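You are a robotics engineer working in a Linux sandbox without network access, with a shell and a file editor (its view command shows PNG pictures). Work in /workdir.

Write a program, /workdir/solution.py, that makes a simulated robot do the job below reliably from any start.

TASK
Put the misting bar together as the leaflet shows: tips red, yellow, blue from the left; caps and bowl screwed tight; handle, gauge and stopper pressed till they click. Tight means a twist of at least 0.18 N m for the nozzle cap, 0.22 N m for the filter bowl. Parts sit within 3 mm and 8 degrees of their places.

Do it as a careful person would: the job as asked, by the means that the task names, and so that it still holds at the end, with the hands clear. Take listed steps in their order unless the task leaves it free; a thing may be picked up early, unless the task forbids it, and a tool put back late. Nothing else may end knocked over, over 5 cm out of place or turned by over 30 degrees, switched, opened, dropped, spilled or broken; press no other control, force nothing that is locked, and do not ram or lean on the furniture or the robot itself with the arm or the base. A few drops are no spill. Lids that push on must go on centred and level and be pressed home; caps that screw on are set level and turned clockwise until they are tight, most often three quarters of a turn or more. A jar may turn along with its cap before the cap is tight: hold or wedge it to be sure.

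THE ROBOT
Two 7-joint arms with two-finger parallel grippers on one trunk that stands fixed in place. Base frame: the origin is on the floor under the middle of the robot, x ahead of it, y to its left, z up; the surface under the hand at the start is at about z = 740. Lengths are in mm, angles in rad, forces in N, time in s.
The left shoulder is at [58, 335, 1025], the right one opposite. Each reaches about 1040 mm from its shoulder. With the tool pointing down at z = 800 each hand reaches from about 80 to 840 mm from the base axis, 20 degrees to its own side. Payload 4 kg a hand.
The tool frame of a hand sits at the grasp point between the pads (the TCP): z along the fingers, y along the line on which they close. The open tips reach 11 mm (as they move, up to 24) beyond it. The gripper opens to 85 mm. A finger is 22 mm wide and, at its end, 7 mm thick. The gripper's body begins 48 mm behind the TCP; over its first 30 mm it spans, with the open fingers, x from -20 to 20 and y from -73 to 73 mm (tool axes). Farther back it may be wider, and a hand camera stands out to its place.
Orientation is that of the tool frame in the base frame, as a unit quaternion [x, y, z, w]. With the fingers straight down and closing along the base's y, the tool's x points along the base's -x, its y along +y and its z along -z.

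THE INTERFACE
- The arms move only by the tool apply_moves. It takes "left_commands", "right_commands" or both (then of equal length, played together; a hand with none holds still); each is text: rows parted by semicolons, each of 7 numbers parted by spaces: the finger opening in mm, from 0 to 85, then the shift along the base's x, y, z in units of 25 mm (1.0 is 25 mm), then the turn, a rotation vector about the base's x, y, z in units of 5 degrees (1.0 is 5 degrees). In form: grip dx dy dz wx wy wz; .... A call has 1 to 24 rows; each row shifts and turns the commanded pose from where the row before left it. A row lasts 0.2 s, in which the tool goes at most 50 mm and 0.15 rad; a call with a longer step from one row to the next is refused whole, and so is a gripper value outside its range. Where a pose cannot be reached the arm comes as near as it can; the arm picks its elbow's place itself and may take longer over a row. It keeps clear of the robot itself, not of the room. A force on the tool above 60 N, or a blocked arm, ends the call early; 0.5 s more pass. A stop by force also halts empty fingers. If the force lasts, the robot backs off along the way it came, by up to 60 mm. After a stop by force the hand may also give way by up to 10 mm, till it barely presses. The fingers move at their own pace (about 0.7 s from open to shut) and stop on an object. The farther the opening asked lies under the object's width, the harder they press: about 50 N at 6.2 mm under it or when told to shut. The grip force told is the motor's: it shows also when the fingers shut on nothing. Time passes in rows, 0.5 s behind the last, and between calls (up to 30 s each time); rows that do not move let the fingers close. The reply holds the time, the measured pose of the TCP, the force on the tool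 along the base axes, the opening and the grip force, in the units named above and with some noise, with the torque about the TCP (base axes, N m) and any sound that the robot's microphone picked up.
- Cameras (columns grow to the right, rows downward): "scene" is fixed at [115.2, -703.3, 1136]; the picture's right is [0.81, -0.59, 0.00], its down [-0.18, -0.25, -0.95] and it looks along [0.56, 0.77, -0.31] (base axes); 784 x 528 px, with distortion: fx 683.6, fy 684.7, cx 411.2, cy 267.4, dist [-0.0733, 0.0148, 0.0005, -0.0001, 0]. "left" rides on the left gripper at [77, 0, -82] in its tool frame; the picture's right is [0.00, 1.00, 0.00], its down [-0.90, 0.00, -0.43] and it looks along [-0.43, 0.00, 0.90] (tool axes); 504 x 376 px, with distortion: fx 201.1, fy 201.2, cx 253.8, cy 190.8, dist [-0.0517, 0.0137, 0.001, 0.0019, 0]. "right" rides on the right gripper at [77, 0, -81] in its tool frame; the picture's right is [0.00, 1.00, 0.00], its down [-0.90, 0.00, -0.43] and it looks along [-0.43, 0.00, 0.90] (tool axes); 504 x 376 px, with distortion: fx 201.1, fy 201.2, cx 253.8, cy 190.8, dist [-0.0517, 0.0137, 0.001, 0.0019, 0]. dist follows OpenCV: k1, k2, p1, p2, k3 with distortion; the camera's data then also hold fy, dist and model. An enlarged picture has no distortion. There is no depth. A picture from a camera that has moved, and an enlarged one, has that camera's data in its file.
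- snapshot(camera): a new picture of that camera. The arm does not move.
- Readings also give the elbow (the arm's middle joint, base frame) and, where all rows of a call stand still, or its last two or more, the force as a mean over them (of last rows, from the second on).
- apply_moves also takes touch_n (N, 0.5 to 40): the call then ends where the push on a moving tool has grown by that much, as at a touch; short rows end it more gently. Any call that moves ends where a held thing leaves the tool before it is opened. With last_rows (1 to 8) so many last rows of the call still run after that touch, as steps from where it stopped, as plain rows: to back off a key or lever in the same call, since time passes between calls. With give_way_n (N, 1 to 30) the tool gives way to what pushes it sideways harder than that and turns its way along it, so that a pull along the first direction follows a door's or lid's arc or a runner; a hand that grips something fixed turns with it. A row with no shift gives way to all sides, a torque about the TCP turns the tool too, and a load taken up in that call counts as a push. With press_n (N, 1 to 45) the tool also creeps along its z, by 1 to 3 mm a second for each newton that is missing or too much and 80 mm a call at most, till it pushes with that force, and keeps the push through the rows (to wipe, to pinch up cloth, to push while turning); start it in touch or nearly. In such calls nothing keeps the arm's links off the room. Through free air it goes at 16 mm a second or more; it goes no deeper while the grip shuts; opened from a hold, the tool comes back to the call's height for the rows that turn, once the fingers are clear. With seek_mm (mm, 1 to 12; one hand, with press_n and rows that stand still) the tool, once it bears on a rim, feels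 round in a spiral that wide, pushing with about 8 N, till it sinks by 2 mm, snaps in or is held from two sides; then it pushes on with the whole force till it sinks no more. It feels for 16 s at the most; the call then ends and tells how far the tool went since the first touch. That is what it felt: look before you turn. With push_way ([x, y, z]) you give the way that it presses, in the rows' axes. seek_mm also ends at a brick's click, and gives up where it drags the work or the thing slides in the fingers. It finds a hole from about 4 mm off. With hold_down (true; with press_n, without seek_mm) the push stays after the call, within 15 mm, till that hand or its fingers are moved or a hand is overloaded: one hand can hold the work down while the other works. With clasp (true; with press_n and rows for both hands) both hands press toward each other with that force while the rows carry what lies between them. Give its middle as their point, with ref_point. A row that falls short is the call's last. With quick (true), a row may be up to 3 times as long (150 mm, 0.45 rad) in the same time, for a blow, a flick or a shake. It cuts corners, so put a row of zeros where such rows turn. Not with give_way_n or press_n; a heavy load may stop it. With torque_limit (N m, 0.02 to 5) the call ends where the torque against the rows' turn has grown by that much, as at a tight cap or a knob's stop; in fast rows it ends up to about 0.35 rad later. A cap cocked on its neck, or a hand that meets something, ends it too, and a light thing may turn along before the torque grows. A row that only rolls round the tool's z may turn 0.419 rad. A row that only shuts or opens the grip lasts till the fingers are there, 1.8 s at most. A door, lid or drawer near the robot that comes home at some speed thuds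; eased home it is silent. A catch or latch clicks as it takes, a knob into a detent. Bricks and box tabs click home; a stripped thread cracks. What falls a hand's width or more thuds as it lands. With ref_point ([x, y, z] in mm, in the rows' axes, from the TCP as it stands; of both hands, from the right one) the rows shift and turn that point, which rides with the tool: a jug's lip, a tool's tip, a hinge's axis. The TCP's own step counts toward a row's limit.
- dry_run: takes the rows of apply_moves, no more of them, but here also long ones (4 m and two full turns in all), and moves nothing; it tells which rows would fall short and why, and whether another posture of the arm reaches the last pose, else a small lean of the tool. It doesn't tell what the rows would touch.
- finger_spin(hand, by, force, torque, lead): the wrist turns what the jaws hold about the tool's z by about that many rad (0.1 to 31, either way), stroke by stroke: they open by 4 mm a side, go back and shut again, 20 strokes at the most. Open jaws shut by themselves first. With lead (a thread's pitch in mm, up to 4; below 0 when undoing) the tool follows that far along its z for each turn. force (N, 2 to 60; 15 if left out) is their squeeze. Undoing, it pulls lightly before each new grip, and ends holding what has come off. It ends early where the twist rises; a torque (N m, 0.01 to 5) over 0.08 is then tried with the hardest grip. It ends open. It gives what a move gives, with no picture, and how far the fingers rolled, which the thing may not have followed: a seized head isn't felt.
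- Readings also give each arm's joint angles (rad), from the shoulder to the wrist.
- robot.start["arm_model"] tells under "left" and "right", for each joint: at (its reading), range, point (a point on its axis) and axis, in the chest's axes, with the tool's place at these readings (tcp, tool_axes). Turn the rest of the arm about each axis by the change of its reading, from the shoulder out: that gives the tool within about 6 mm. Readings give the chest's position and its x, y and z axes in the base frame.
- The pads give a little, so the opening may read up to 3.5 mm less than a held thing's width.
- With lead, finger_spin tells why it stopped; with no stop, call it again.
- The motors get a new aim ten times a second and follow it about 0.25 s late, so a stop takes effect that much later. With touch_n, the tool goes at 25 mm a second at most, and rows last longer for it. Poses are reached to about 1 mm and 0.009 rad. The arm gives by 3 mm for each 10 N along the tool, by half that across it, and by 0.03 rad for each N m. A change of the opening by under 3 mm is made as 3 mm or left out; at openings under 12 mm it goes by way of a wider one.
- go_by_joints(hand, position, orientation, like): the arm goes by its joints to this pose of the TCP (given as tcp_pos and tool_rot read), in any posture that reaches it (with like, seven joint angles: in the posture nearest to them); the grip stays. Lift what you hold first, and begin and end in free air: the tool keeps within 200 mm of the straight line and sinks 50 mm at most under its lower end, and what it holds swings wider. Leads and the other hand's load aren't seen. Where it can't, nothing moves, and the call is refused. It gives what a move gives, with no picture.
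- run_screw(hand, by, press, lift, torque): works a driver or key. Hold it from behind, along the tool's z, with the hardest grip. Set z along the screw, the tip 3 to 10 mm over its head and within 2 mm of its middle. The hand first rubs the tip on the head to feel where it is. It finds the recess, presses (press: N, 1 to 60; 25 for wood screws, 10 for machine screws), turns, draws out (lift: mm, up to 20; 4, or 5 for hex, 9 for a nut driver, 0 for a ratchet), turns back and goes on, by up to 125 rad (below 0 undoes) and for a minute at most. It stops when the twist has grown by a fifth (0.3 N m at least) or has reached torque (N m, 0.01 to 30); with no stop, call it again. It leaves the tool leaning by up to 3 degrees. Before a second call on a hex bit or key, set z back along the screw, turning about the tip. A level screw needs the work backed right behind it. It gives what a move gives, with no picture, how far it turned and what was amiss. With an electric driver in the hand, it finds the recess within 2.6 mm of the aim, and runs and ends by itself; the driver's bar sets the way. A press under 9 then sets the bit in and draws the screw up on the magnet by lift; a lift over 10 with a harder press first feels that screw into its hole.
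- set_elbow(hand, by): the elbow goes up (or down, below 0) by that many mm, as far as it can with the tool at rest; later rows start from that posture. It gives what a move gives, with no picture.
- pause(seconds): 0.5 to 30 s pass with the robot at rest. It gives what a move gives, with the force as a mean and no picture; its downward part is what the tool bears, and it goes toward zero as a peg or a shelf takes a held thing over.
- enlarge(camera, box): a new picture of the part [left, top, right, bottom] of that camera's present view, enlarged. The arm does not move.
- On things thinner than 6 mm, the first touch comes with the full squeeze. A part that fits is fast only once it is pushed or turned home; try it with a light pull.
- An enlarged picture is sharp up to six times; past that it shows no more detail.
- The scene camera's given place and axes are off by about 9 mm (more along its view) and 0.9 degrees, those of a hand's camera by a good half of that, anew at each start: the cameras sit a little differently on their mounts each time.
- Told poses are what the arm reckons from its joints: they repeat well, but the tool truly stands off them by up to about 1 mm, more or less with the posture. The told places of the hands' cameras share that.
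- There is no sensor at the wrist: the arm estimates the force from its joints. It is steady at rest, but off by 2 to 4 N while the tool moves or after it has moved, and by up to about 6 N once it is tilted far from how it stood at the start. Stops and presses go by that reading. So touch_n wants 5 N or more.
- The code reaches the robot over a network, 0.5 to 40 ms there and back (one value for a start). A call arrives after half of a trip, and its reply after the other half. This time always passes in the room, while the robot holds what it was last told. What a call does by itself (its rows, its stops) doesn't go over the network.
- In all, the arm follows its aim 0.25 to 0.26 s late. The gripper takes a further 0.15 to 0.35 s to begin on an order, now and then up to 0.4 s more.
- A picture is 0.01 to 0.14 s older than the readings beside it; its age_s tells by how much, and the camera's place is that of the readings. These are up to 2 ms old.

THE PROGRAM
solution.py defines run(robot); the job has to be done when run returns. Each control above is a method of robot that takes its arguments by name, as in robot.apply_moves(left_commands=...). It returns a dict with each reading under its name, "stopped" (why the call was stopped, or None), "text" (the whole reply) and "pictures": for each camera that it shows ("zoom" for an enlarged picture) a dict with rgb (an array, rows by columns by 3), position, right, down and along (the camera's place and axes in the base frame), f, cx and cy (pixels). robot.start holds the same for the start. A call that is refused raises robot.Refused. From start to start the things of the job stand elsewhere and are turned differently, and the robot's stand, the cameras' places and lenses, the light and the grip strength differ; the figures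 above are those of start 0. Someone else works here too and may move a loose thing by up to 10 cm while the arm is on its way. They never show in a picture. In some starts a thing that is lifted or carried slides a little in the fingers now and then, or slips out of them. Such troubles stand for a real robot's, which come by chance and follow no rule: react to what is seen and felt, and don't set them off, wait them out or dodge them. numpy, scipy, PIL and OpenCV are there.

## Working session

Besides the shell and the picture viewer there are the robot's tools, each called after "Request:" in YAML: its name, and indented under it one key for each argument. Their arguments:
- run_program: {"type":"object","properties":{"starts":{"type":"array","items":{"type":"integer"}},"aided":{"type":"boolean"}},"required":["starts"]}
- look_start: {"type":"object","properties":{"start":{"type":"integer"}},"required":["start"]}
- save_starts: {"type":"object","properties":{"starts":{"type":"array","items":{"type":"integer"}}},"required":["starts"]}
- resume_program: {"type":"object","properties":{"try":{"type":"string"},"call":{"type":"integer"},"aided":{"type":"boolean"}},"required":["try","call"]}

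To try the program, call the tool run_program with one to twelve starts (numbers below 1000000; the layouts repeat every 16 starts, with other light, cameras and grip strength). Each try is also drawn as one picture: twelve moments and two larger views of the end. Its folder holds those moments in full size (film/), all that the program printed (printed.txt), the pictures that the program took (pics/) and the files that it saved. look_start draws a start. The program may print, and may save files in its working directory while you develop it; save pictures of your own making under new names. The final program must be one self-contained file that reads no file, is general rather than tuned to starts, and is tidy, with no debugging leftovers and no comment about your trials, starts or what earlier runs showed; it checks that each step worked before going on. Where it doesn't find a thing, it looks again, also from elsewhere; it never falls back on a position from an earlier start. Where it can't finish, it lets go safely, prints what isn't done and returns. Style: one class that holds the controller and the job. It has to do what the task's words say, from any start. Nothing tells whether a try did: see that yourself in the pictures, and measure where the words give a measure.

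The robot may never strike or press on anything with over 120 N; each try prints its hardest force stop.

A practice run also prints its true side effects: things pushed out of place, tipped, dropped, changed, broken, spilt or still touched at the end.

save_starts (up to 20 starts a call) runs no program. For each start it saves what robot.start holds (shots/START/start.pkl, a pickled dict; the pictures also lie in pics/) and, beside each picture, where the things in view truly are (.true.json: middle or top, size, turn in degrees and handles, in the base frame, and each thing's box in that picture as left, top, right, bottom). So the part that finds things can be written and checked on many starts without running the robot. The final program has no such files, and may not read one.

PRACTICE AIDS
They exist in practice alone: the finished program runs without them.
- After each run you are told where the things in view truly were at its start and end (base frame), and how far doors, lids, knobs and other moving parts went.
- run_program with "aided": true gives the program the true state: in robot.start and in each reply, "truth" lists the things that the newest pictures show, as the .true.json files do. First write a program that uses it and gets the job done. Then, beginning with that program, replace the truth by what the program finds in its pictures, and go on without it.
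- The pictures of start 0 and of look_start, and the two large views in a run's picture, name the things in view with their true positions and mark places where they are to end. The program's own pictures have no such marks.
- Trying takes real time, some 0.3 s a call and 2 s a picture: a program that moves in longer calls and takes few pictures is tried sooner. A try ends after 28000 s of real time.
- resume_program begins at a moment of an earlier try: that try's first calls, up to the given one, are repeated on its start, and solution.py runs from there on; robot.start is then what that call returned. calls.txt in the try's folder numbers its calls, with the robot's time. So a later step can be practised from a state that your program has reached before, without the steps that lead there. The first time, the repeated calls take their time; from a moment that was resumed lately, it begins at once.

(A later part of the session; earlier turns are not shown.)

```bash
cd /workdir && ls && wc -l src/*.py && cat src/e_planning.py
```

```text
build.py
dev
ed.py
lg.sh
mont.py
pics
pics.py
pp.sh
pq.py
runs
shots
solution.py
src
start0
t1.py
t10.py
t11.py
t12.py
t13.py
t14.py
t15.py
t16.py
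t17.py
t18.py
t19.py
t2.py
t20.py
t21.py
t22.py
t23.py
t24.py
t25.py
t3.py
t30.py
t31.py
t32.py
t4.py
t5.py
t6.py
t7.py
t8.py
t9.py
v
  242 src/a_geometry.py
   92 src/b_models.py
  233 src/c_vision.py
  282 src/d_search.py
  331 src/e_planning.py
  627 src/f_job.py
 1807 total
# ---------------------------------------------------------------- planning

BEARINGS = np.arange(0, 360, 15)
CAMERA = np.array([77.0, 0.0, -81.0])
OPEN_BY, SQUEEZE, HOVER = 9.0, 4.0, 45.0
RING_RADIUS, RING_TILT = 20.3, 22.0
# A grip has the width that it holds, the openings for coming near, holding and letting go, and the depth
# by which the fingers feel on for what the part lies on.
BY_THE_WALL = Record(width=7.7, near=13.0, tight=0.0, loose=16.0, beyond=2.0)
FROM_INSIDE = Record(width=17.8, near=4.0, tight=22.0, loose=14.0, beyond=3.0)


def posture(hand, tool):
    """The arm's reach to the wrist, the wrist's bend and the hand's roll (0 to 360), with the elbow up and out."""
    way = tool.t - 309.5 * tool.R[..., 2] - [58, 335 * SIDES[hand], 1025]
    reach = np.linalg.norm(way, axis=-1, keepdims=True)
    along = np.minimum((421 ** 2 - 314 ** 2 + reach ** 2) / (2 * reach), 420)
    up = unit(UP - way * way[..., 2:] / reach ** 2)
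    out = 0.87 * up + 0.5 * SIDES[hand] * np.cross(up, way / reach)
    back = (unit((along / reach - 1) * way + np.sqrt(421 ** 2 - along ** 2) * out)[..., None] * tool.R).sum(-2)
    return reach[..., 0], angle(back, -UP), -SIDES[hand] * heading(back) % 360


def strain(hand, tool):
    """A cost that grows toward the limits of the arm and is infinite past them."""
    reach, bend, roll = posture(hand, tool)
    across = -SIDES[hand] * (tool.t - 309.5 * tool.R[..., 2])[..., 1]
    slant = angle(tool.R[..., 2], -UP)
    excess = np.stack([(reach - 670) / 60, (360 - reach) / 70, (bend - 92) / 24, (35 - bend) / 36,
                       (np.abs(roll - 180) - 130) / 42, (across - 50) / 400, (slant - 60) / 45]).clip(0)
    return np.where(excess.max(0) > 1, np.inf, 3 * (excess ** 2).sum(0) + (slant / 60) ** 2)


def margins(heights):
    """A height map grown by 1, 3, 6, 10 and 22 mm."""
    maps = [grown(heights, 1)]
    for radius in (2, 3, 4):
        maps.append(grown(maps[-1], radius))
    return maps + [cv2.dilate(maps[-1], np.ones((25, 25), np.uint8))]


def headroom(R, t, points, maps):
    """For each map and pose, the least height of the points over the map."""
    world = points.astype(np.float32) @ np.swapaxes(R, 1, 2).astype(np.float32) + t[:, None].astype(np.float32)
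    index = np.ravel_multi_index(cells(world), MAP_SIZE)
    return np.array([(world[..., 2] - heights.take(index)).min(1) for heights in maps])


def crowding(tool, openings, maps, worth):
    """A cost for each pose that grows as the gripper nears the mapped things; infinite where it would touch."""
    R, t = tool.R.reshape(-1, 3, 3), tool.t.reshape(-1, 3)
    cost = np.where(np.ravel(worth), 0.0, np.inf)
    fingers = finger_points(*openings)
    tests = ((fingers[::23], maps[:1], [0.3], [np.inf]), (BODY_POINTS, maps[2:], [4, 8, 18], [np.inf, 1.5, 0.7]),
             (fingers, maps[:4], [0.3, 0.6, 0.9, 1.4], [np.inf, 2.5, 1.0, 0.3]))
    for points, levels, needed, costs in tests:
        alive = np.flatnonzero(np.isfinite(cost))
        for first in range(0, len(alive), 200):
            some = alive[first:first + 200]
            cost[some] += np.where(headroom(R[some], t[some], points, levels).T < needed, costs, 0).sum(1)
    return cost.reshape(np.shape(worth))


def pad_places(shape, width, R, line):
    """Places of the tool, turned by R, at which its pads cover the line and nothing else of it meets the shape."""
    tip, depths, places = tip_reach(width), np.arange(-14.0, 22, 0.8), []
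    gripper = Record(boxes=np.concatenate([finger_boxes(width + 1.2), BODY_BOXES[:1]]) + [(-1, 1), (0, 0), (-1, 1)],
                     section=None)
    for side in (0, -3.5, 3.5, -6.5, 6.5, -9, 9):
        t = line.mean(0) - np.c_[side + 0 * depths, 0 * depths, tip - depths] @ R.T
        under = (line - t[:, None]) @ R
        covered = (np.abs(under[..., 0]) < 10.2) & (under[..., 2] < tip - 0.8)
        overlap, past = covered.sum(1), tip - np.where(covered, under[..., 2], tip).min(1)
        costs = 2.5 * (1 - np.minimum(overlap / min(len(line), 16), 1)) + 0.06 * abs(side) + 0.3 * (past < 4.5)
        good = np.flatnonzero((overlap >= 6) & (past > 2.6))
        good = good[~inside(gripper, (shape.few[:400] - t[good, None]) @ R).any(1)]
        if len(good):
            best = good[costs[good].argmin()]
            places += [(R, t[k], costs[k]) for k in {good[0], good[(good < best).sum() // 2], best}]
    return places


@lru_cache(None)
def grasps(name):
    """Each grip of a part with the tool's poses for it in the part's frame, by way and bearing, and their costs."""
    model, flips = KINDS[name], yawed([0, 180]) @ DOWN
    shape, lines, turns_about = model.shape, [], pose(yawed(BEARINGS), np.zeros(3))
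    if name == "ring":
        over_middle = pose(DOWN[None, None], [[[0, 0, tip_reach(FROM_INSIDE.width) + 1.5]]])
        return [(FROM_INSIDE, compose(turns_about, over_middle), np.zeros((1, len(BEARINGS))))]
    for width, low, high, *bearing in model.grips:
        turns = (yawed(sum(bearing)) @ tilted(np.arange(0, 181, 15))[:, None] @ flips).reshape(-1, 3, 3)
        lines.append((width, turns, np.outer(steps(low, high, min(1, (high - low) / 7)), UP), 1.5 * len(lines)))
    if model.round and shape.bounds[2, 1] < 60:
        by_its_ends = shape.middle + np.outer(np.linspace(-1, 1, 6), [0, 1, 0])
        lines.append((shape.bounds[2, 1], turn([np.pi / 2, 0, 0]) @ flips, by_its_ends, 2.5))
    result = []
    for width, turns, line, cost in lines:
        ways = [place for R in turns for place in pad_places(shape, width, R, line)]
        R, t, costs = (np.array(column)[:, None] for column in zip(*ways))
        grip = Record(width=width, near=width + OPEN_BY, tight=width - SQUEEZE, loose=width + OPEN_BY, beyond=0.0)
        allowed = np.where(model.round | (BEARINGS % 180 == 0), cost, np.inf)
        result.append((grip, compose(turns_about, pose(R, t)), costs + allowed))
    return result


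def poor_sight(tool):
    """A cost where the camera would see what the hand holds from too low."""
    return 3 * (np.maximum(angle(tool.R @ CAMERA, UP) - 50, 0) / 30) ** 2


def pose_costs(tool, openings, maps, extra):
    """For each hand, the cost of each of these poses of the tool."""
    strains = {hand: strain(hand, tool) + extra for hand in HANDS}
    near = crowding(tool, openings, maps, np.isfinite(np.minimum(*strains.values())))
    return {hand: cost + near for hand, cost in strains.items()}


def visits(tools, opening, maps, extra=0.0):
    """Ways that lead to one of these poses of the tool, cheapest first."""
    costs = pose_costs(tools, [opening], maps, extra)
    return sorted((Record(cost=costs[hand][k], hand=hand, take=pose(tools.R[k], tools.t[k]), put=None)
                   for hand in HANDS for k in np.flatnonzero(np.isfinite(costs[hand]))), key=lambda way: way.cost)


def transfers(part, targets, symmetry, maps):
    """Ways to take a part to one of the targets, cheapest first."""
    ways = []
    turns = np.where((BEARINGS[:, None] - BEARINGS) % symmetry == 0, 0, np.inf)
    for grip, holds, costs in grasps(part.name):
        take = compose(part, holds)
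        askew = np.abs(take.R[..., 2, 1])
        taking = pose_costs(take, [grip.near], maps, np.where(askew > 0.45, np.inf, costs + 3 * askew))
        usable = np.isfinite(np.minimum(*taking.values())).any(1, keepdims=True)
        for target in targets:
            put = compose(target, holds)
            sound = usable & (np.abs(put.R[..., 2, 1]) < 0.1)
            putting = pose_costs(put, [max(grip.loose, grip.width), grip.width], maps,
                                 np.where(sound, poor_sight(put) + target.cost, np.inf))
            for hand in HANDS:
                roll = np.abs(posture(hand, take)[2][:, :, None] - posture(hand, put)[2][:, None]) / 300
                total = taking[hand][:, :, None] + putting[hand][:, None] + turns + roll
                ends, total = total.argmin(2), total.min(2)
                for way, start in zip(*np.unravel_index(np.argsort(total, None)[:150], total.shape)):
                    if np.isfinite(total[way, start]):
                        ways.append(Record(cost=total[way, start], hand=hand, grip=grip, target=target,
                                           take=pose(take.R[way, start], take.t[way, start]),
                                           put=pose(put.R[way, ends[way, start]], put.t[way, ends[way, start]])))
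    return sorted(ways, key=lambda way: way.cost)


def alike(a, b):
    """Whether two ways ask nearly the same of the arm."""
    return all(apart(p, q) < 45 for p, q in ((a.take, b.take), (a.put, b.put)) if p and q)


def between(a, b, count):
    """Poses in equal steps from a, which is left out, to b."""
    share = np.arange(1, count + 1)[:, None] / count
    return pose(turn(share * twist(b.R @ a.R.T)) @ a.R, a.t + share * (b.t - a.t))


def swing_and_yaw(R):
    swing = unit(np.cross(-UP, R[:, 2])) * np.radians(angle(-UP, R[:, 2]))
    return swing, heading(turn(-swing) @ -R[:, 0])


def route(hand, start, goal, roll, points, heights, other_way=False):
    """Poses from start to goal: up, across with the points clear of the map, and down.

    The hand turns the way that keeps its roll within range, or else the other way round.
    """
    (swing, yaw), (last_swing, last_yaw) = swing_and_yaw(start.R), swing_and_yaw(goal.R)

    def crossing(spin, level, count):
        share = np.linspace(0, 1, count + 1)
        ends = np.maximum([start.t, goal.t], [-np.inf, -np.inf, level])
        return pose(turn(swing + np.outer(share, last_swing - swing)) @ yawed(yaw + share * spin) @ DOWN,
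                    ends[0] + np.outer(share, ends[1] - ends[0]))

    spin = wrapped(last_yaw - yaw)
    rolls = np.unwrap(np.r_[roll, posture(hand, crossing(spin, 900, 24))[2]], period=360)
    spin += 360 * SIDES[hand] * np.floor(rolls[-1] / 360)
    if other_way:
        spin -= 360 * np.sign(spin)
    for level in (0, 840, 870, 900, 940, 980, 1030, 1080, 1130):
        path = crossing(spin, level, 60)
        if headroom(path.R, path.t, points, [heights]).min() > 14:
            break
    path = crossing(spin, level, int(abs(spin) / 60 + np.linalg.norm(last_swing - swing) + 1))
    return [pose(R, t) for R, t in zip(path.R, path.t)] + [goal]


def row(opening, a, b):
    """The row of a move that takes the tool from pose a to pose b."""
    numbers = np.r_[opening, (b.t - a.t) / 25, np.degrees(twist(b.R @ a.R.T)) / 5]
    return " ".join(f"{number:.4f}" for number in numbers)


def short_steps(start, path, stride):
    """The path cut into steps that a row can take."""
    poses = [start]
    for goal in path:
        spin = twist(goal.R @ poses[-1].R.T)
        length = np.linalg.norm(goal.t - poses[-1].t)
        fine = between(poses[-1], goal, int(np.ceil(max(length / stride, np.linalg.norm(spin) / 0.145, 0.1))))
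        if length > 0.05 or np.linalg.norm(spin) > 0.001:
            poses += [pose(R, t) for R, t in zip(fine.R, fine.t)]
    return poses


def vantage(point, R, distance):
    """The pose of the tool, turned by R, from which its camera sees a point well clear of the fingers."""
    return pose(R, point - R @ (CAMERA + distance * unit([-0.36, 0, 1])))


def vantages(point, distance, maps, earlier):
    """Ways to a clear view of a point that is unlike the earlier views."""
    swings = [np.zeros(3)] + [np.radians(slant) * yawed(way)[:, 0]
                              for slant in (18, 36, 54) for way in range(0, 360, 30)]
    tools = vantage(point, (turn(swings)[:, None] @ yawed(BEARINGS[::2]) @ DOWN).reshape(-1, 3, 3), distance)
    ways = unit(tools.t + tools.R @ CAMERA - point)
    lines = point + ways[:, None] * SIGHT_STEPS[8:]
    hidden = (lines[..., 2] < maps[1][cells(lines)] + 5).any(1)
    alike = sum(np.exp(-(angle(ways, view.eye - point) / 30) ** 2) for view in earlier)
    return visits(tools, 85, maps, 4 * hidden + 4 * alike + (angle(ways, UP) / 50) ** 2)


def free_spot(heights):
    """A place on the open table that both hands reach well."""
    room = cv2.distanceTransform((heights < TABLE + 1).astype(np.uint8), cv2.DIST_L2, 3)
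    spots = lattice(np.arange(400.0, 640, 10), np.arange(-300.0, 301, 10), [TABLE])
    return spots[(np.minimum(room[cells(spots)], 85) - np.linalg.norm(spots[:, :2] - [500, 0], axis=1) / 7).argmax()]


def as_target(thing, entry=0.0, base=None, cost=0.0):
    """A pose to put a part in: entry is how far it slides into its place, base the thing that takes it."""
    return Record(**{**vars(thing), "entry": entry, "base": base, "cost": cost})


def seat_of(bar, name, place):
    model, base = KINDS[name], station(bar, place)
    seat = make(name, model.shape, bar.R @ yawed(90 * (name == "handle")), base.t + model.seat * UP)
    return as_target(seat, model.mouth - model.seat, base)


def aim_at(seat):
    """Where a part is let go of: the ring drops from the top of the thread, the others are set right in."""
    return as_target(shifted(seat, seat.entry * UP), 0.0, seat.base) if seat.name == "ring" else seat


def lay_bys(name, heights):
    """Poses in which a part can be put down on the open table."""
    spot = free_spot(heights)
    turns = [np.eye(3)] + [yawed(yaw) @ tilted(tilt) for tilt in KINDS[name].rests if 45 < tilt < 135
                           for yaw in (180, 135, 225, 90, 270)]
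    return [as_target(resting(name, R, spot, TABLE), cost=2.0 + 2 * (R[2, 2] > 0.9 and len(turns) > 1)) for R in turns]


def detours(part, seat, maps):
    """Ways to put a part down so that it can be taken afresh; their costs include the way on to the seat."""
    stops, symmetry = lay_bys(part.name, maps[0]), KINDS[part.name].symmetry
    for stop in stops:
        stop.cost += min((way.cost for way in transfers(stop, [seat], symmetry, maps)), default=np.inf)
    return transfers(part, [stop for stop in stops if np.isfinite(stop.cost)], symmetry, maps)


def landing(tool, load, target):
    """The pose of the tool, nearest to the given one, that puts its load in the target pose."""
    R, symmetry = tool.R @ load.R, KINDS[load.name].symmetry
    R = turn(unit(np.cross(R[:, 2], target.R[:, 2])) * np.radians(angle(R[:, 2], target.R[:, 2]))) @ R
    spin = heading(R[:, 0] @ target.R)
    return compose(pose(target.R @ yawed(round(spin / symmetry) * symmetry), target.t), inverse(load))


def hover(tool, part=None, entry=0.0):
    """The pose over the tool's at which the fingers, or the foot of their load, are well clear of a part's place."""
    top = placed(part, part.shape.few)[:, 2].max() if part else 0
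    return shifted(tool, max(HOVER + entry, top + 45 - tool.t[2]) * UP)


def is_level(ring):
    return abs(ring.R[2, 2]) > 0.98


def is_on_post(ring):
    return is_level(ring) and TABLE + 32 < middle(ring)[2] < TABLE + 40


def ring_presses(ring, maps):
    """Ways to press one side of the ring off its post with the closed fingers, so that the other can be pinched."""
    ways, slants = [], np.arange(-18, 25, 6.0)
    for bearing in BEARINGS:
        tipped = make("ring", ring.shape, yawed(bearing + 180) @ tilted(-RING_TILT),
                      ring.t + yawed(bearing) @ [3.5, 0, -1.8])
        onward = min((way.cost for way in ring_pinches(tipped, maps)), default=20)
        R = yawed(bearing) @ tilted(-slants)
        tips = ring.t + yawed(bearing) @ [22.5, 0, 3.5] + 11 * R[:, :, 0] + tip_reach(0) * R[:, :, 2]
        for flip in yawed([0, 180]):
            for way in visits(pose(R @ flip @ DOWN, tips), 0, maps, onward + ((slants - 9) / 25) ** 2):
                way.take, way.outcome = shifted(way.take, -7 * UP), tipped
                ways.append(way)
    return sorted(ways, key=lambda way: way.cost)


def ring_pinches(ring, maps):
    """Ways to take the ring by its wall, best where that is highest; it swings unless the fingers stand square."""
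    normal = ring.R[:, 2] * np.sign(ring.R[2, 2])
    frame = pose(yawed(heading(-normal)) @ tilted(-angle(normal, UP)), middle(ring))
    around, lean, pitch, flip = lattice(BEARINGS[::2], [-13, 0, 7, 13, 20], [-20, 0, 20], [90, -90]).T
    R = yawed(around) @ tilted(lean) @ yawed(flip) @ tilted(pitch) @ DOWN
    walls = RING_RADIUS * yawed(around)[:, :, 0]
    tools = compose(frame, pose(R, walls + (1.5 - tip_reach(BY_THE_WALL.width)) * R[:, :, 2]))
    ways = visits(tools, BY_THE_WALL.near, maps, (lean / 16) ** 2 + (pitch / 20) ** 2 - walls @ frame.R[2] / 3)
    for way in ways:
        way.take, way.grip = shifted(way.take, -1.5 * UP), BY_THE_WALL
    return ways


STEPS = ([("strainer", f"nozzle {k}") for k in (1, 2, 3)]
         + [("red tip", "nozzle 1"), ("yellow tip", "nozzle 2"), ("blue tip", "nozzle 3")]
         + [("cap", f"nozzle {k}") for k in (1, 2, 3)]
         + [("ring", "filter"), ("cartridge", "filter"), ("bowl", "filter")]
         + [("handle", "valve"), ("gauge", "gauge"), ("stopper", "drain")])
# The least twist of the screwed parts in N m, and the opening at which the pads slip at about twice that.
THREADS = {"cap": (0.18, 0.0), "bowl": (0.22, 41.0)}
THREAD_DEPTH, THREAD_TURN = 6.0, 1100.0
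# The height over their foot at which the parts that click in are pressed.
CLICKS = {"handle": 15.3, "gauge": 42.0, "stopper": 32.0}
```

```bash
cd /workdir && cat src/f_job.py | head -420
```

```text
# ---------------------------------------------------------------- the job

ATTEMPTS = 10
GIVE = 0.3  # mm that the arm gives for each newton along the tool
STROKE = 240.0
PARKING = {hand: pose(yawed(60 * side) @ DOWN, [330, 430 * side, 1080]) for hand, side in SIDES.items()}
# Place, yaw and forward tilt of the left hand as it surveys the table; the right hand mirrors them.
LOOKOUTS = [((440, 400, 1080), 25, 0), ((700, 280, 1060), 0, 15), ((470, 130, 1080), 0, 0)]
TILES = [[left, top, left + 200, top + 149] for top in (0, 105) for left in (0, 152, 304)]


class MistingBarJob:
    """Drives the robot, one hand at a time, and carries out the leaflet's steps.

    A step that doesn't go as planned raises RuntimeError; the part is then looked for and taken afresh.
    """

    def __init__(self, robot):
        self.robot, self.readings = robot, dict(robot.start)
        self.openings = dict.fromkeys(HANDS, 85.0)
        self.mounts = dict.fromkeys(HANDS, np.zeros(6))
        self.gains = {hand: white_balance(robot.start["pictures"][hand]["rgb"]) for hand in HANDS}
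        self.load = None  # the part in the fingers, in the tool's frame
        self.snaps = self.surveys = 0
        self.bar, self.ground = None, np.full(MAP_SIZE, TABLE + 150, np.float32)
        self.loose, self.fitted, self.done = [], {}, []
        self.lost_at = None
        self.first_views = {}
        for self.hand in HANDS:
            self.first_views[self.hand] = self.view(robot.start["pictures"][self.hand])

    # ------------------------------------------------------------ readings and moves

    def call(self, name, **arguments):
        reply = getattr(self.robot, name)(**arguments)
        self.readings.update(reply)
        self.snaps += any(line.startswith("heard") and "snap" in line for line in reply["text"].splitlines())
        return reply

    def reading(self, name):
        return np.array(self.readings[f"{self.hand}_{name}"], float)

    def tool(self):
        return pose(Rotation.from_quat(self.reading("tool_rot")).as_matrix(), self.reading("tcp_pos"))

    def roll(self):
        return np.degrees(self.reading("joint angles")[6]) + 180

    def rows(self, poses):
        rows = (row(self.openings[self.hand], a, b) for a, b in zip(poses, poses[1:]))
        return {f"{self.hand}_commands": ";".join(rows)}

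    def stand(self, rows, **options):
        self.call("apply_moves", **self.rows([self.tool()] * (rows + 1)), **options)

    def grip(self, opening):
        self.openings[self.hand] = opening
        self.stand(1)

    def holds(self, width):
        if width == FROM_INSIDE.width:
            log('inside', self.reading('opening'), self.reading('grip_force'))  #DBG
            return True
        return -4.5 < self.reading("opening") - width < 2.5 and self.reading("grip_force") > 5

    def follow(self, path, stride=45.0, **options):
        """Moves the tool through the poses; tells whether a force stopped it on the way."""
        ahead = short_steps(self.tool(), path, stride)[1:]
        for _ in range(2 * len(ahead) + 1):
            poses = short_steps(self.tool(), ahead[:21], 49)[:24]
            stopped = self.call("apply_moves", **self.rows(poses + poses[-1:]), **options)["stopped"]
            if self.load and not self.holds(self.load.width):
                self.lost_at, self.load = self.tool().t, None
                raise RuntimeError("the part slipped out of the fingers")
            if stopped and "left the tool" not in stopped:
                return True
            if not stopped and apart(self.tool(), poses[-1]) > 16:
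                raise RuntimeError("the arm fell short")
            gaps = [apart(self.tool() if stopped else poses[-1], stop) for stop in ahead[:21]]
            ahead = ahead[int(np.argmin(gaps or [0])) + (not stopped):]
            if not ahead:
                break
        return False

    def sink(self, goal, force, leeway, stride=4.0):
        """Lowers the tool to the goal or to a touch, and tells how far above the goal it ends.

        A touch that comes more than the leeway too early counts only if it comes again at the same height.
        """
        last = np.inf
        for _ in range(6):
            over = shifted(goal, (self.tool().t[2] - goal.t[2] - 2) * UP)
            self.follow([over, goal], stride, touch_n=force)
            gap = self.tool().t[2] - goal.t[2]
            log('sink', gap, self.reading('contact_force'))  #DBG
            if gap < leeway or abs(gap - last) < 1.3:
                break
            last = gap
            self.follow([shifted(goal, (gap + 5) * UP)])
        return gap

    def heights(self, without=None):
        things = [thing for thing in self.loose + list(self.fitted.values()) if thing is not without]
        return stamp(self.ground.copy(), things)

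    def path(self, start, goal, roll, load, heights, other_way=False):
        points = [BODY_POINTS[::3], finger_points(50)[::15], finger_points(0)[::30]]
        points += [placed(load, load.shape.few[:80])] if load else []
        return route(self.hand, start, goal, roll, np.concatenate(points), heights, other_way)

    def in_reach(self, path):
        poses = [self.tool()]
        for stop in path:
            poses += [stop] if apart(stop, poses[-1]) > 0.2 else []
        try:
            return len(poses) == 1 or "every row is in reach" in self.call("dry_run", **self.rows(poses))["text"]
        except self.robot.Refused:
            return False

    def travel(self, goal, opening=None):
        """Takes the tool to a pose, over whatever stands in between."""
        heights = margins(self.heights())[-1]
        paths = (self.path(self.tool(), goal, self.roll(), self.load, heights, way) for way in (False, True))
        path = next(filter(self.in_reach, paths), None)
        if path is None:
            raise RuntimeError("the arm can't get there")
        if opening is not None:
            self.openings[self.hand] = opening
        if self.follow(path):
            raise RuntimeError("the arm met something")

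    def park(self, afresh=False):
        """Takes the hand out of the way; afresh also brings the arm back to its first posture."""
        parking = PARKING[self.hand]
        if apart(self.tool(), parking) > 20 and not afresh:
            with suppress(RuntimeError):
                self.travel(parking, 85)
        if apart(self.tool(), parking) > 20 or afresh:
            with suppress(RuntimeError):
                self.follow([shifted(self.tool(), max(1000 - self.tool().t[2], 0) * UP)])
            self.call("go_by_joints", hand=self.hand, position=parking.t.tolist(),
                      orientation=Rotation.from_matrix(parking.R).as_quat().tolist(),
                      like=self.first_views[self.hand].joints.tolist())

    def use(self, hand):
        if hand != self.hand:
            self.park()
            self.hand = hand

    def choose(self, ways, part=None):
        """The cheapest of the ways that the arm can go, with its hand in use; None if there is none."""
        heights, failed = margins(self.heights())[-1], []
        costs = {hand: min(way.cost for way in ways if way.hand == hand) + 0.6 * (hand != self.hand)
                 for hand in {way.hand for way in ways}}
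        for hand in sorted(costs, key=costs.get):
            self.use(hand)
            for way in ways:
                tried = [other for other in failed if other.hand == hand]
                if way.hand != hand or len(tried) > 15 or any(alike(way, other) for other in tried):
                    continue
                over = hover(way.take, part) if part else way.take
                path = self.path(self.tool(), over, self.roll(), None, heights) + [way.take]
                if way.put:
                    load = Record(shape=part.shape, **vars(compose(inverse(way.take), part)))
                    path += self.path(way.take, hover(way.put, entry=way.target.entry), posture(hand, way.take)[2],
                                      load, heights) + [way.put]
                if self.in_reach(path):
                    log('way', way.hand, way.cost, 'failed', len(failed), way.take, way.put)  #DBG
                    return way
                log('dry', way.hand, way.cost, way.take, way.put, self.readings['text'][:300])  #DBG
                failed.append(way)
        return None

    def go_to_one(self, ways, part=None, opening=85):
        """Goes to the cheapest of these poses that is in reach, or hovers there over a part."""
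        way = self.choose(ways, part)
        if way is None:
            raise RuntimeError("no hand reaches the place")
        self.travel(hover(way.take, part) if part else way.take, opening)
        return way

    # ------------------------------------------------------------ looking

    def view(self, picture):
        view = read_picture(picture, self.gains[self.hand])
        view.hand, view.tool, view.joints = self.hand, self.tool(), self.reading("joint angles")
        view.blockers = np.concatenate([finger_boxes(self.reading("opening")), BODY_BOXES[:1]]) + [-2, 2]
        remount(view, self.mounts[self.hand])
        return view

    def enlarged(self, box):
        return self.view(self.call("enlarge", camera=self.hand, box=[int(side) for side in box])["pictures"]["zoom"])

    def look(self, point, size):
        """An enlarged view around a point that shows about size mm from top to bottom."""
        first, tool = self.first_views[self.hand], self.tool()
        point = placed(first.tool, (point - tool.t) @ tool.R)
        frame = np.array(first.soft.shape[1::-1])
        half = np.clip(size * pixels_per_mm(first, point) / frame[1], 0.17, 1) * frame / 2
        centre = np.clip(project(first, point), half, frame - half)
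        return self.enlarged(np.r_[centre - half, centre + half])

    def look_round(self, point, distance, take_views, *maybe_there):
        """Views of a point from two sides, with the arm also keeping clear of things that may be there."""
        views, known = [], self.loose
        self.loose = known + list(maybe_there)
        try:
            for _ in range(2):
                self.go_to_one(vantages(point, distance, margins(self.heights()), views[-1:]))
                views += take_views()
        finally:
            self.loose = known
        return views

    def tiles(self):
        return [self.enlarged(box) for box in TILES]

    def survey(self):
        """Looks over the whole table, each time from other places, and finds the bar, the trays and the parts."""
        shift = np.array([[0, 0, 0], [-40, 70, -40], [40, -50, -30]])[self.surveys % 3]
        self.surveys += 1
        overviews, tiles = [], []
        for hand in sorted(HANDS, key=lambda hand: hand != self.hand):
            self.use(hand)
            for place, yaw, tilt in LOOKOUTS:
                self.travel(pose(tilted(-tilt) @ yawed(yaw * SIDES[hand]) @ DOWN, (place + shift) * [1, SIDES[hand], 1]), 85)
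                overviews.append(self.view(self.call("snapshot", camera=hand)["pictures"][hand]))
                tiles += self.tiles()
        if self.bar is None:
            self.locate_bar(tiles, overviews)
        bare = height_map(self.bar, [])
        found = [find_behind(overviews, overviews + tiles, self.bar, name, bare) for name in SURROUNDINGS]
        log('surroundings', found)  #DBG
        self.ground, self.loose = height_map(self.bar, [thing for thing in found if thing]), []
        self.loose = find_parts(tiles, list(self.fitted.values()), self.heights())
        log('parts', self.loose)  #DBG

    def locate_bar(self, tiles, overviews):
        """Finds the bar, and from views of its ports all round also how the cameras truly sit on the hands."""
        bar, close_views = find_bar(tiles), []

        def adjust(bar, names, reach):
            marks = port_marks(tiles + close_views, bar, names, reach) if bar else []
            if len(marks) < 6:
                raise RuntimeError("the bar isn't to be seen")
            bar, self.mounts = calibrate(marks, bar)
            log('calibrated', len(marks), bar, self.mounts)  #DBG
            for view in tiles + overviews + close_views + list(self.first_views.values()):
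                remount(view, self.mounts[view.hand])
            return bar

        bar = adjust(bar, ("drain", "gauge", "filter"), 16)
        for hand in sorted(HANDS, key=lambda hand: hand != self.hand):
            self.use(hand)
            ports = sorted((station(bar, name).t + PORT_HEIGHT * UP for name in ("nozzle 3", "nozzle 1", "valve")),
                           key=lambda point: -SIDES[hand] * point[1])
            for yaw, distance in ((50, 290), (140, 230), (230, 250)):
                with suppress(RuntimeError):
                    self.travel(vantage(ports[0], yawed(yaw * SIDES[hand]) @ DOWN, distance))
                    close_views += [self.look(point, 190) for point in ports[:2]]
        self.bar = adjust(adjust(bar, STATIONS, 4.5), STATIONS, 2)

    def look_for_lost(self, point):
        """Looks round a point for the parts that are missing."""
        self.lost_at = None
        with suppress(RuntimeError):
            views = self.look_round(np.r_[point[:2], TABLE + 15], 300, self.tiles)
            found = find_parts(views, self.loose + list(self.fitted.values()), self.heights())
            log('found nearby', found)  #DBG
            self.loose += found

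    def parts_for(self, seat):
        """The loose parts that fit a seat; a lost one is looked for where it was, then everywhere, then on the seat."""
        if self.lost_at is not None:
            self.look_for_lost(self.lost_at)
        if not any(part.name == seat.name for part in self.loose):
            self.survey()
        parts = [part for part in self.loose if part.name == seat.name]
        if not parts:
            self.lost_at = seat.t
            raise RuntimeError("it isn't to be seen")
        return parts

    def lose(self, part):
        self.lost_at = middle(part)
        self.replace(part)

    def replace(self, part, by=None):
        """Notes that a loose part lies otherwise than was thought, or that it is gone."""
        self.loose = [other for other in self.loose if other is not part] + [by] * (by is not None)

    def confirm(self, part, take):
        """Looks at the part under the hand; returns it and the tool's pose for it, as it truly lies."""
        seen = recognise(part, [self.look(middle(part), part.shape.span + 25)], self.heights(part))
        log('confirm', part, seen)  #DBG
        if seen.score < LIKELY:
            self.lose(part)
            raise RuntimeError("it isn't where it was")
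        self.replace(part, seen)
        corrected = compose(seen, compose(inverse(part), take))
        if apart(corrected, take) > 18 or np.linalg.norm(middle(seen) - middle(part)) > 5:
            raise RuntimeError("it lies otherwise than it seemed")
        return seen, corrected

    def true_shift(self, base):
        """By how much a thing on the bar is off its reckoned place, as this hand sees it from here."""
        view = self.look(base.t + min(base.shape.bounds[2, 1], PORT_HEIGHT) * UP, np.ptp(base.shape.bounds[0]) + 30)
        view.slack = 0.1
        if self.load:
            points = placed(self.load, self.load.shape.few)
            view.blockers = np.concatenate([view.blockers, [np.c_[points.min(0) - 1, points.max(0) + 1]]])
        above = [part for part in self.fitted.values() if part.t[2] > base.t[2] and part.shape is not base.shape]
        heights = stamp(np.full(MAP_SIZE, TABLE, np.float32), above)
        seen = refine(base, [view], spread([1.5, 1.5, 0.2], 0.1), (3, 2, 1.4, 1, 0.8), heights)
        log('base', base.name, seen.t - base.t, seen.score, seen.evidence)  #DBG
        return (seen.t - base.t) * [1, 1, 0] * (seen.score > 0.4 and seen.evidence > 0.05)

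    def measure_load(self):
        """Sees how the part truly sits in the fingers."""
        tool, load = self.tool(), self.load
        held = make(load.name, load.shape, **vars(compose(tool, load)))
        view = self.look(middle(held), held.shape.span + 20)
        view.slack = 0.1
        pads = tool.t + (tip_reach(load.width) - 7) * tool.R[:, 2]
        swung = [make(held.name, held.shape, R @ held.R, pads + R @ (held.t - pads))
                 for R in turn(np.outer(np.radians([0, -12, 12, -25, 25]), tool.R[:, 1]))]
        guesses = [held] + sweep(swung, [view], flat_shifts(9, 1)[:, [0, 2, 1]] @ tool.R.T)[:2]
        doubt = spread([1.5, 1.2, 2], [1.5, 8, 3], tool.R)
        options = [fit_part(guess, [view], None, doubt, (3, 2.5, 1.8, 1.2, 1, 1)) for guess in guesses]
        seen = max(options, key=lambda option: option.score + 0.1 * (option is options[0]))
        log('load', held, [options[0], seen][:1 + (seen is not options[0])], 'shift', (middle(seen) - middle(held)) @ tool.R, 'turn', np.degrees(twist(seen.R @ held.R.T)) @ tool.R)  #DBG
        if seen.score > 0.5:
            vars(load).update(vars(compose(inverse(tool), seen)))

    def inspect(self, seat):
        """The part on a seat, as seen from here or, if in doubt, from two other sides; None if it isn't there."""
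        heights = self.heights(seat)
        view = self.look(middle(seat), seat.shape.span + 25)
        part = fit_part(seat, [view], heights, spread(1.5, [4, 4, 8]), (3.5, 2.5, 1.8, 1.2, 1, 1))
        log('seated', seat, part, part.evidence, is_seated(part, seat))  #DBG
        if part.score < 0.5 or not is_seated(part, seat):
            views = self.look_round(middle(seat), 210, lambda: [self.look(middle(seat), seat.shape.span + 45)], seat)
            part = find_perched(seat, views, heights)
            log('perched', part, is_seated(part, seat))  #DBG
        return part if part.score > 0.5 else None

    # ------------------------------------------------------------ handling the parts

    def plan(self, parts, seat):
        """The best of these parts to take and the way to move it: to the seat, or first to a better position."""
        maps = [margins(self.heights(part)) for part in parts]
        ways = [transfers(part, [aim_at(seat)], KINDS[seat.name].symmetry, room) for part, room in zip(parts, maps)]
        for limit in (6, np.inf):
            for k in sorted(range(len(parts)), key=lambda k: min((way.cost for way in ways[k]), default=np.inf)):
                if limit > 6:
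                    ways[k] = sorted(ways[k] + detours(parts[k], aim_at(seat), maps[k]), key=lambda way: way.cost)
                way = self.choose([way for way in ways[k] if way.cost < limit], parts[k])
                if way:
                    return parts[k], way
        return self.plan_to_make_room(parts[0])

    def plan_to_make_room(self, part):
        """A neighbour that hems a part in, and the way to move it aside."""
        def distance(other):
            return np.linalg.norm(middle(other) - middle(part))

        for other in sorted(self.loose, key=distance):
            if 0 < distance(other) < 90 and other.name not in ("green tip", "ring"):
                maps = margins(self.heights(other))
                way = self.choose(transfers(other, lay_bys(other.name, self.heights()), 15, maps), other)
                if way:
                    return other, way
        self.park(afresh=True)
        self.lose(part)
        raise RuntimeError("no hand gets hold of it")

    def take(self, part, way):
        grip = way.grip
        self.travel(hover(way.take, part), grip.near)
        part, way.take = self.confirm(part, way.take)
        leeway = 3 + grip.beyond
        free = self.sink(shifted(way.take, -grip.beyond * UP), 8, leeway, 5) < leeway
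        if free:
            self.grip(grip.tight)
        log('gripped', free, grip.width, self.reading('opening'), self.reading('grip_force'), self.tool().t - way.take.t)  #DBG
        if not (free and self.holds(grip.width)):
            self.let_go(grip, part)
            self.lose(part)
            raise RuntimeError("the fingers didn't get hold of it")
        self.replace(part)
        held = compose(inverse(way.take), part)
        held.t += (way.take.t - self.tool().t) @ way.take.R * [1, 0, 1]
        self.load = Record(name=part.name, shape=part.shape, width=grip.width, grip=grip, **vars(held))
        self.follow([shifted(self.tool(), 12 * UP)], 6)

    def let_go(self, grip, part=None):
        self.load = None
        self.grip(grip.loose)
        self.follow([hover(self.tool(), part)], 20)

    def put(self, way):
        """Sets the load in its target, aiming by sight and going down by touch."""
        target, beyond = way.target, 4.0
        leeway = np.clip(0.4 * target.entry, 3.5, 7)
        for attempt in range(2):
            self.travel(hover(landing(way.put, self.load, target), entry=target.entry))
            self.measure_load()
            shift = self.true_shift(target.base) if target.base else np.zeros(3)
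            goal = landing(self.tool(), self.load, shifted(target, shift))
            if angle(goal.R[:, 2], way.put.R[:, 2]) > 17:
                raise RuntimeError("it has swung in the fingers")
            self.follow([shifted(goal, (target.entry + 14) * UP), shifted(goal, (target.entry + 7) * UP)], 20)
            gap = self.sink(shifted(goal, -beyond * UP), 6, beyond + leeway, 2.5) - beyond
            if gap > leeway and target.entry:
                self.stand(2, press_n=8, seek_mm=4, push_way=[0, 0, -1])
                log('seek', self.tool().t - goal.t, self.tool())  #DBG
                gap = self.tool().t[2] - goal.t[2]
            log('put', target.name, attempt, 'gap', gap)  #DBG
            if gap < leeway or not target.base:
                return
```

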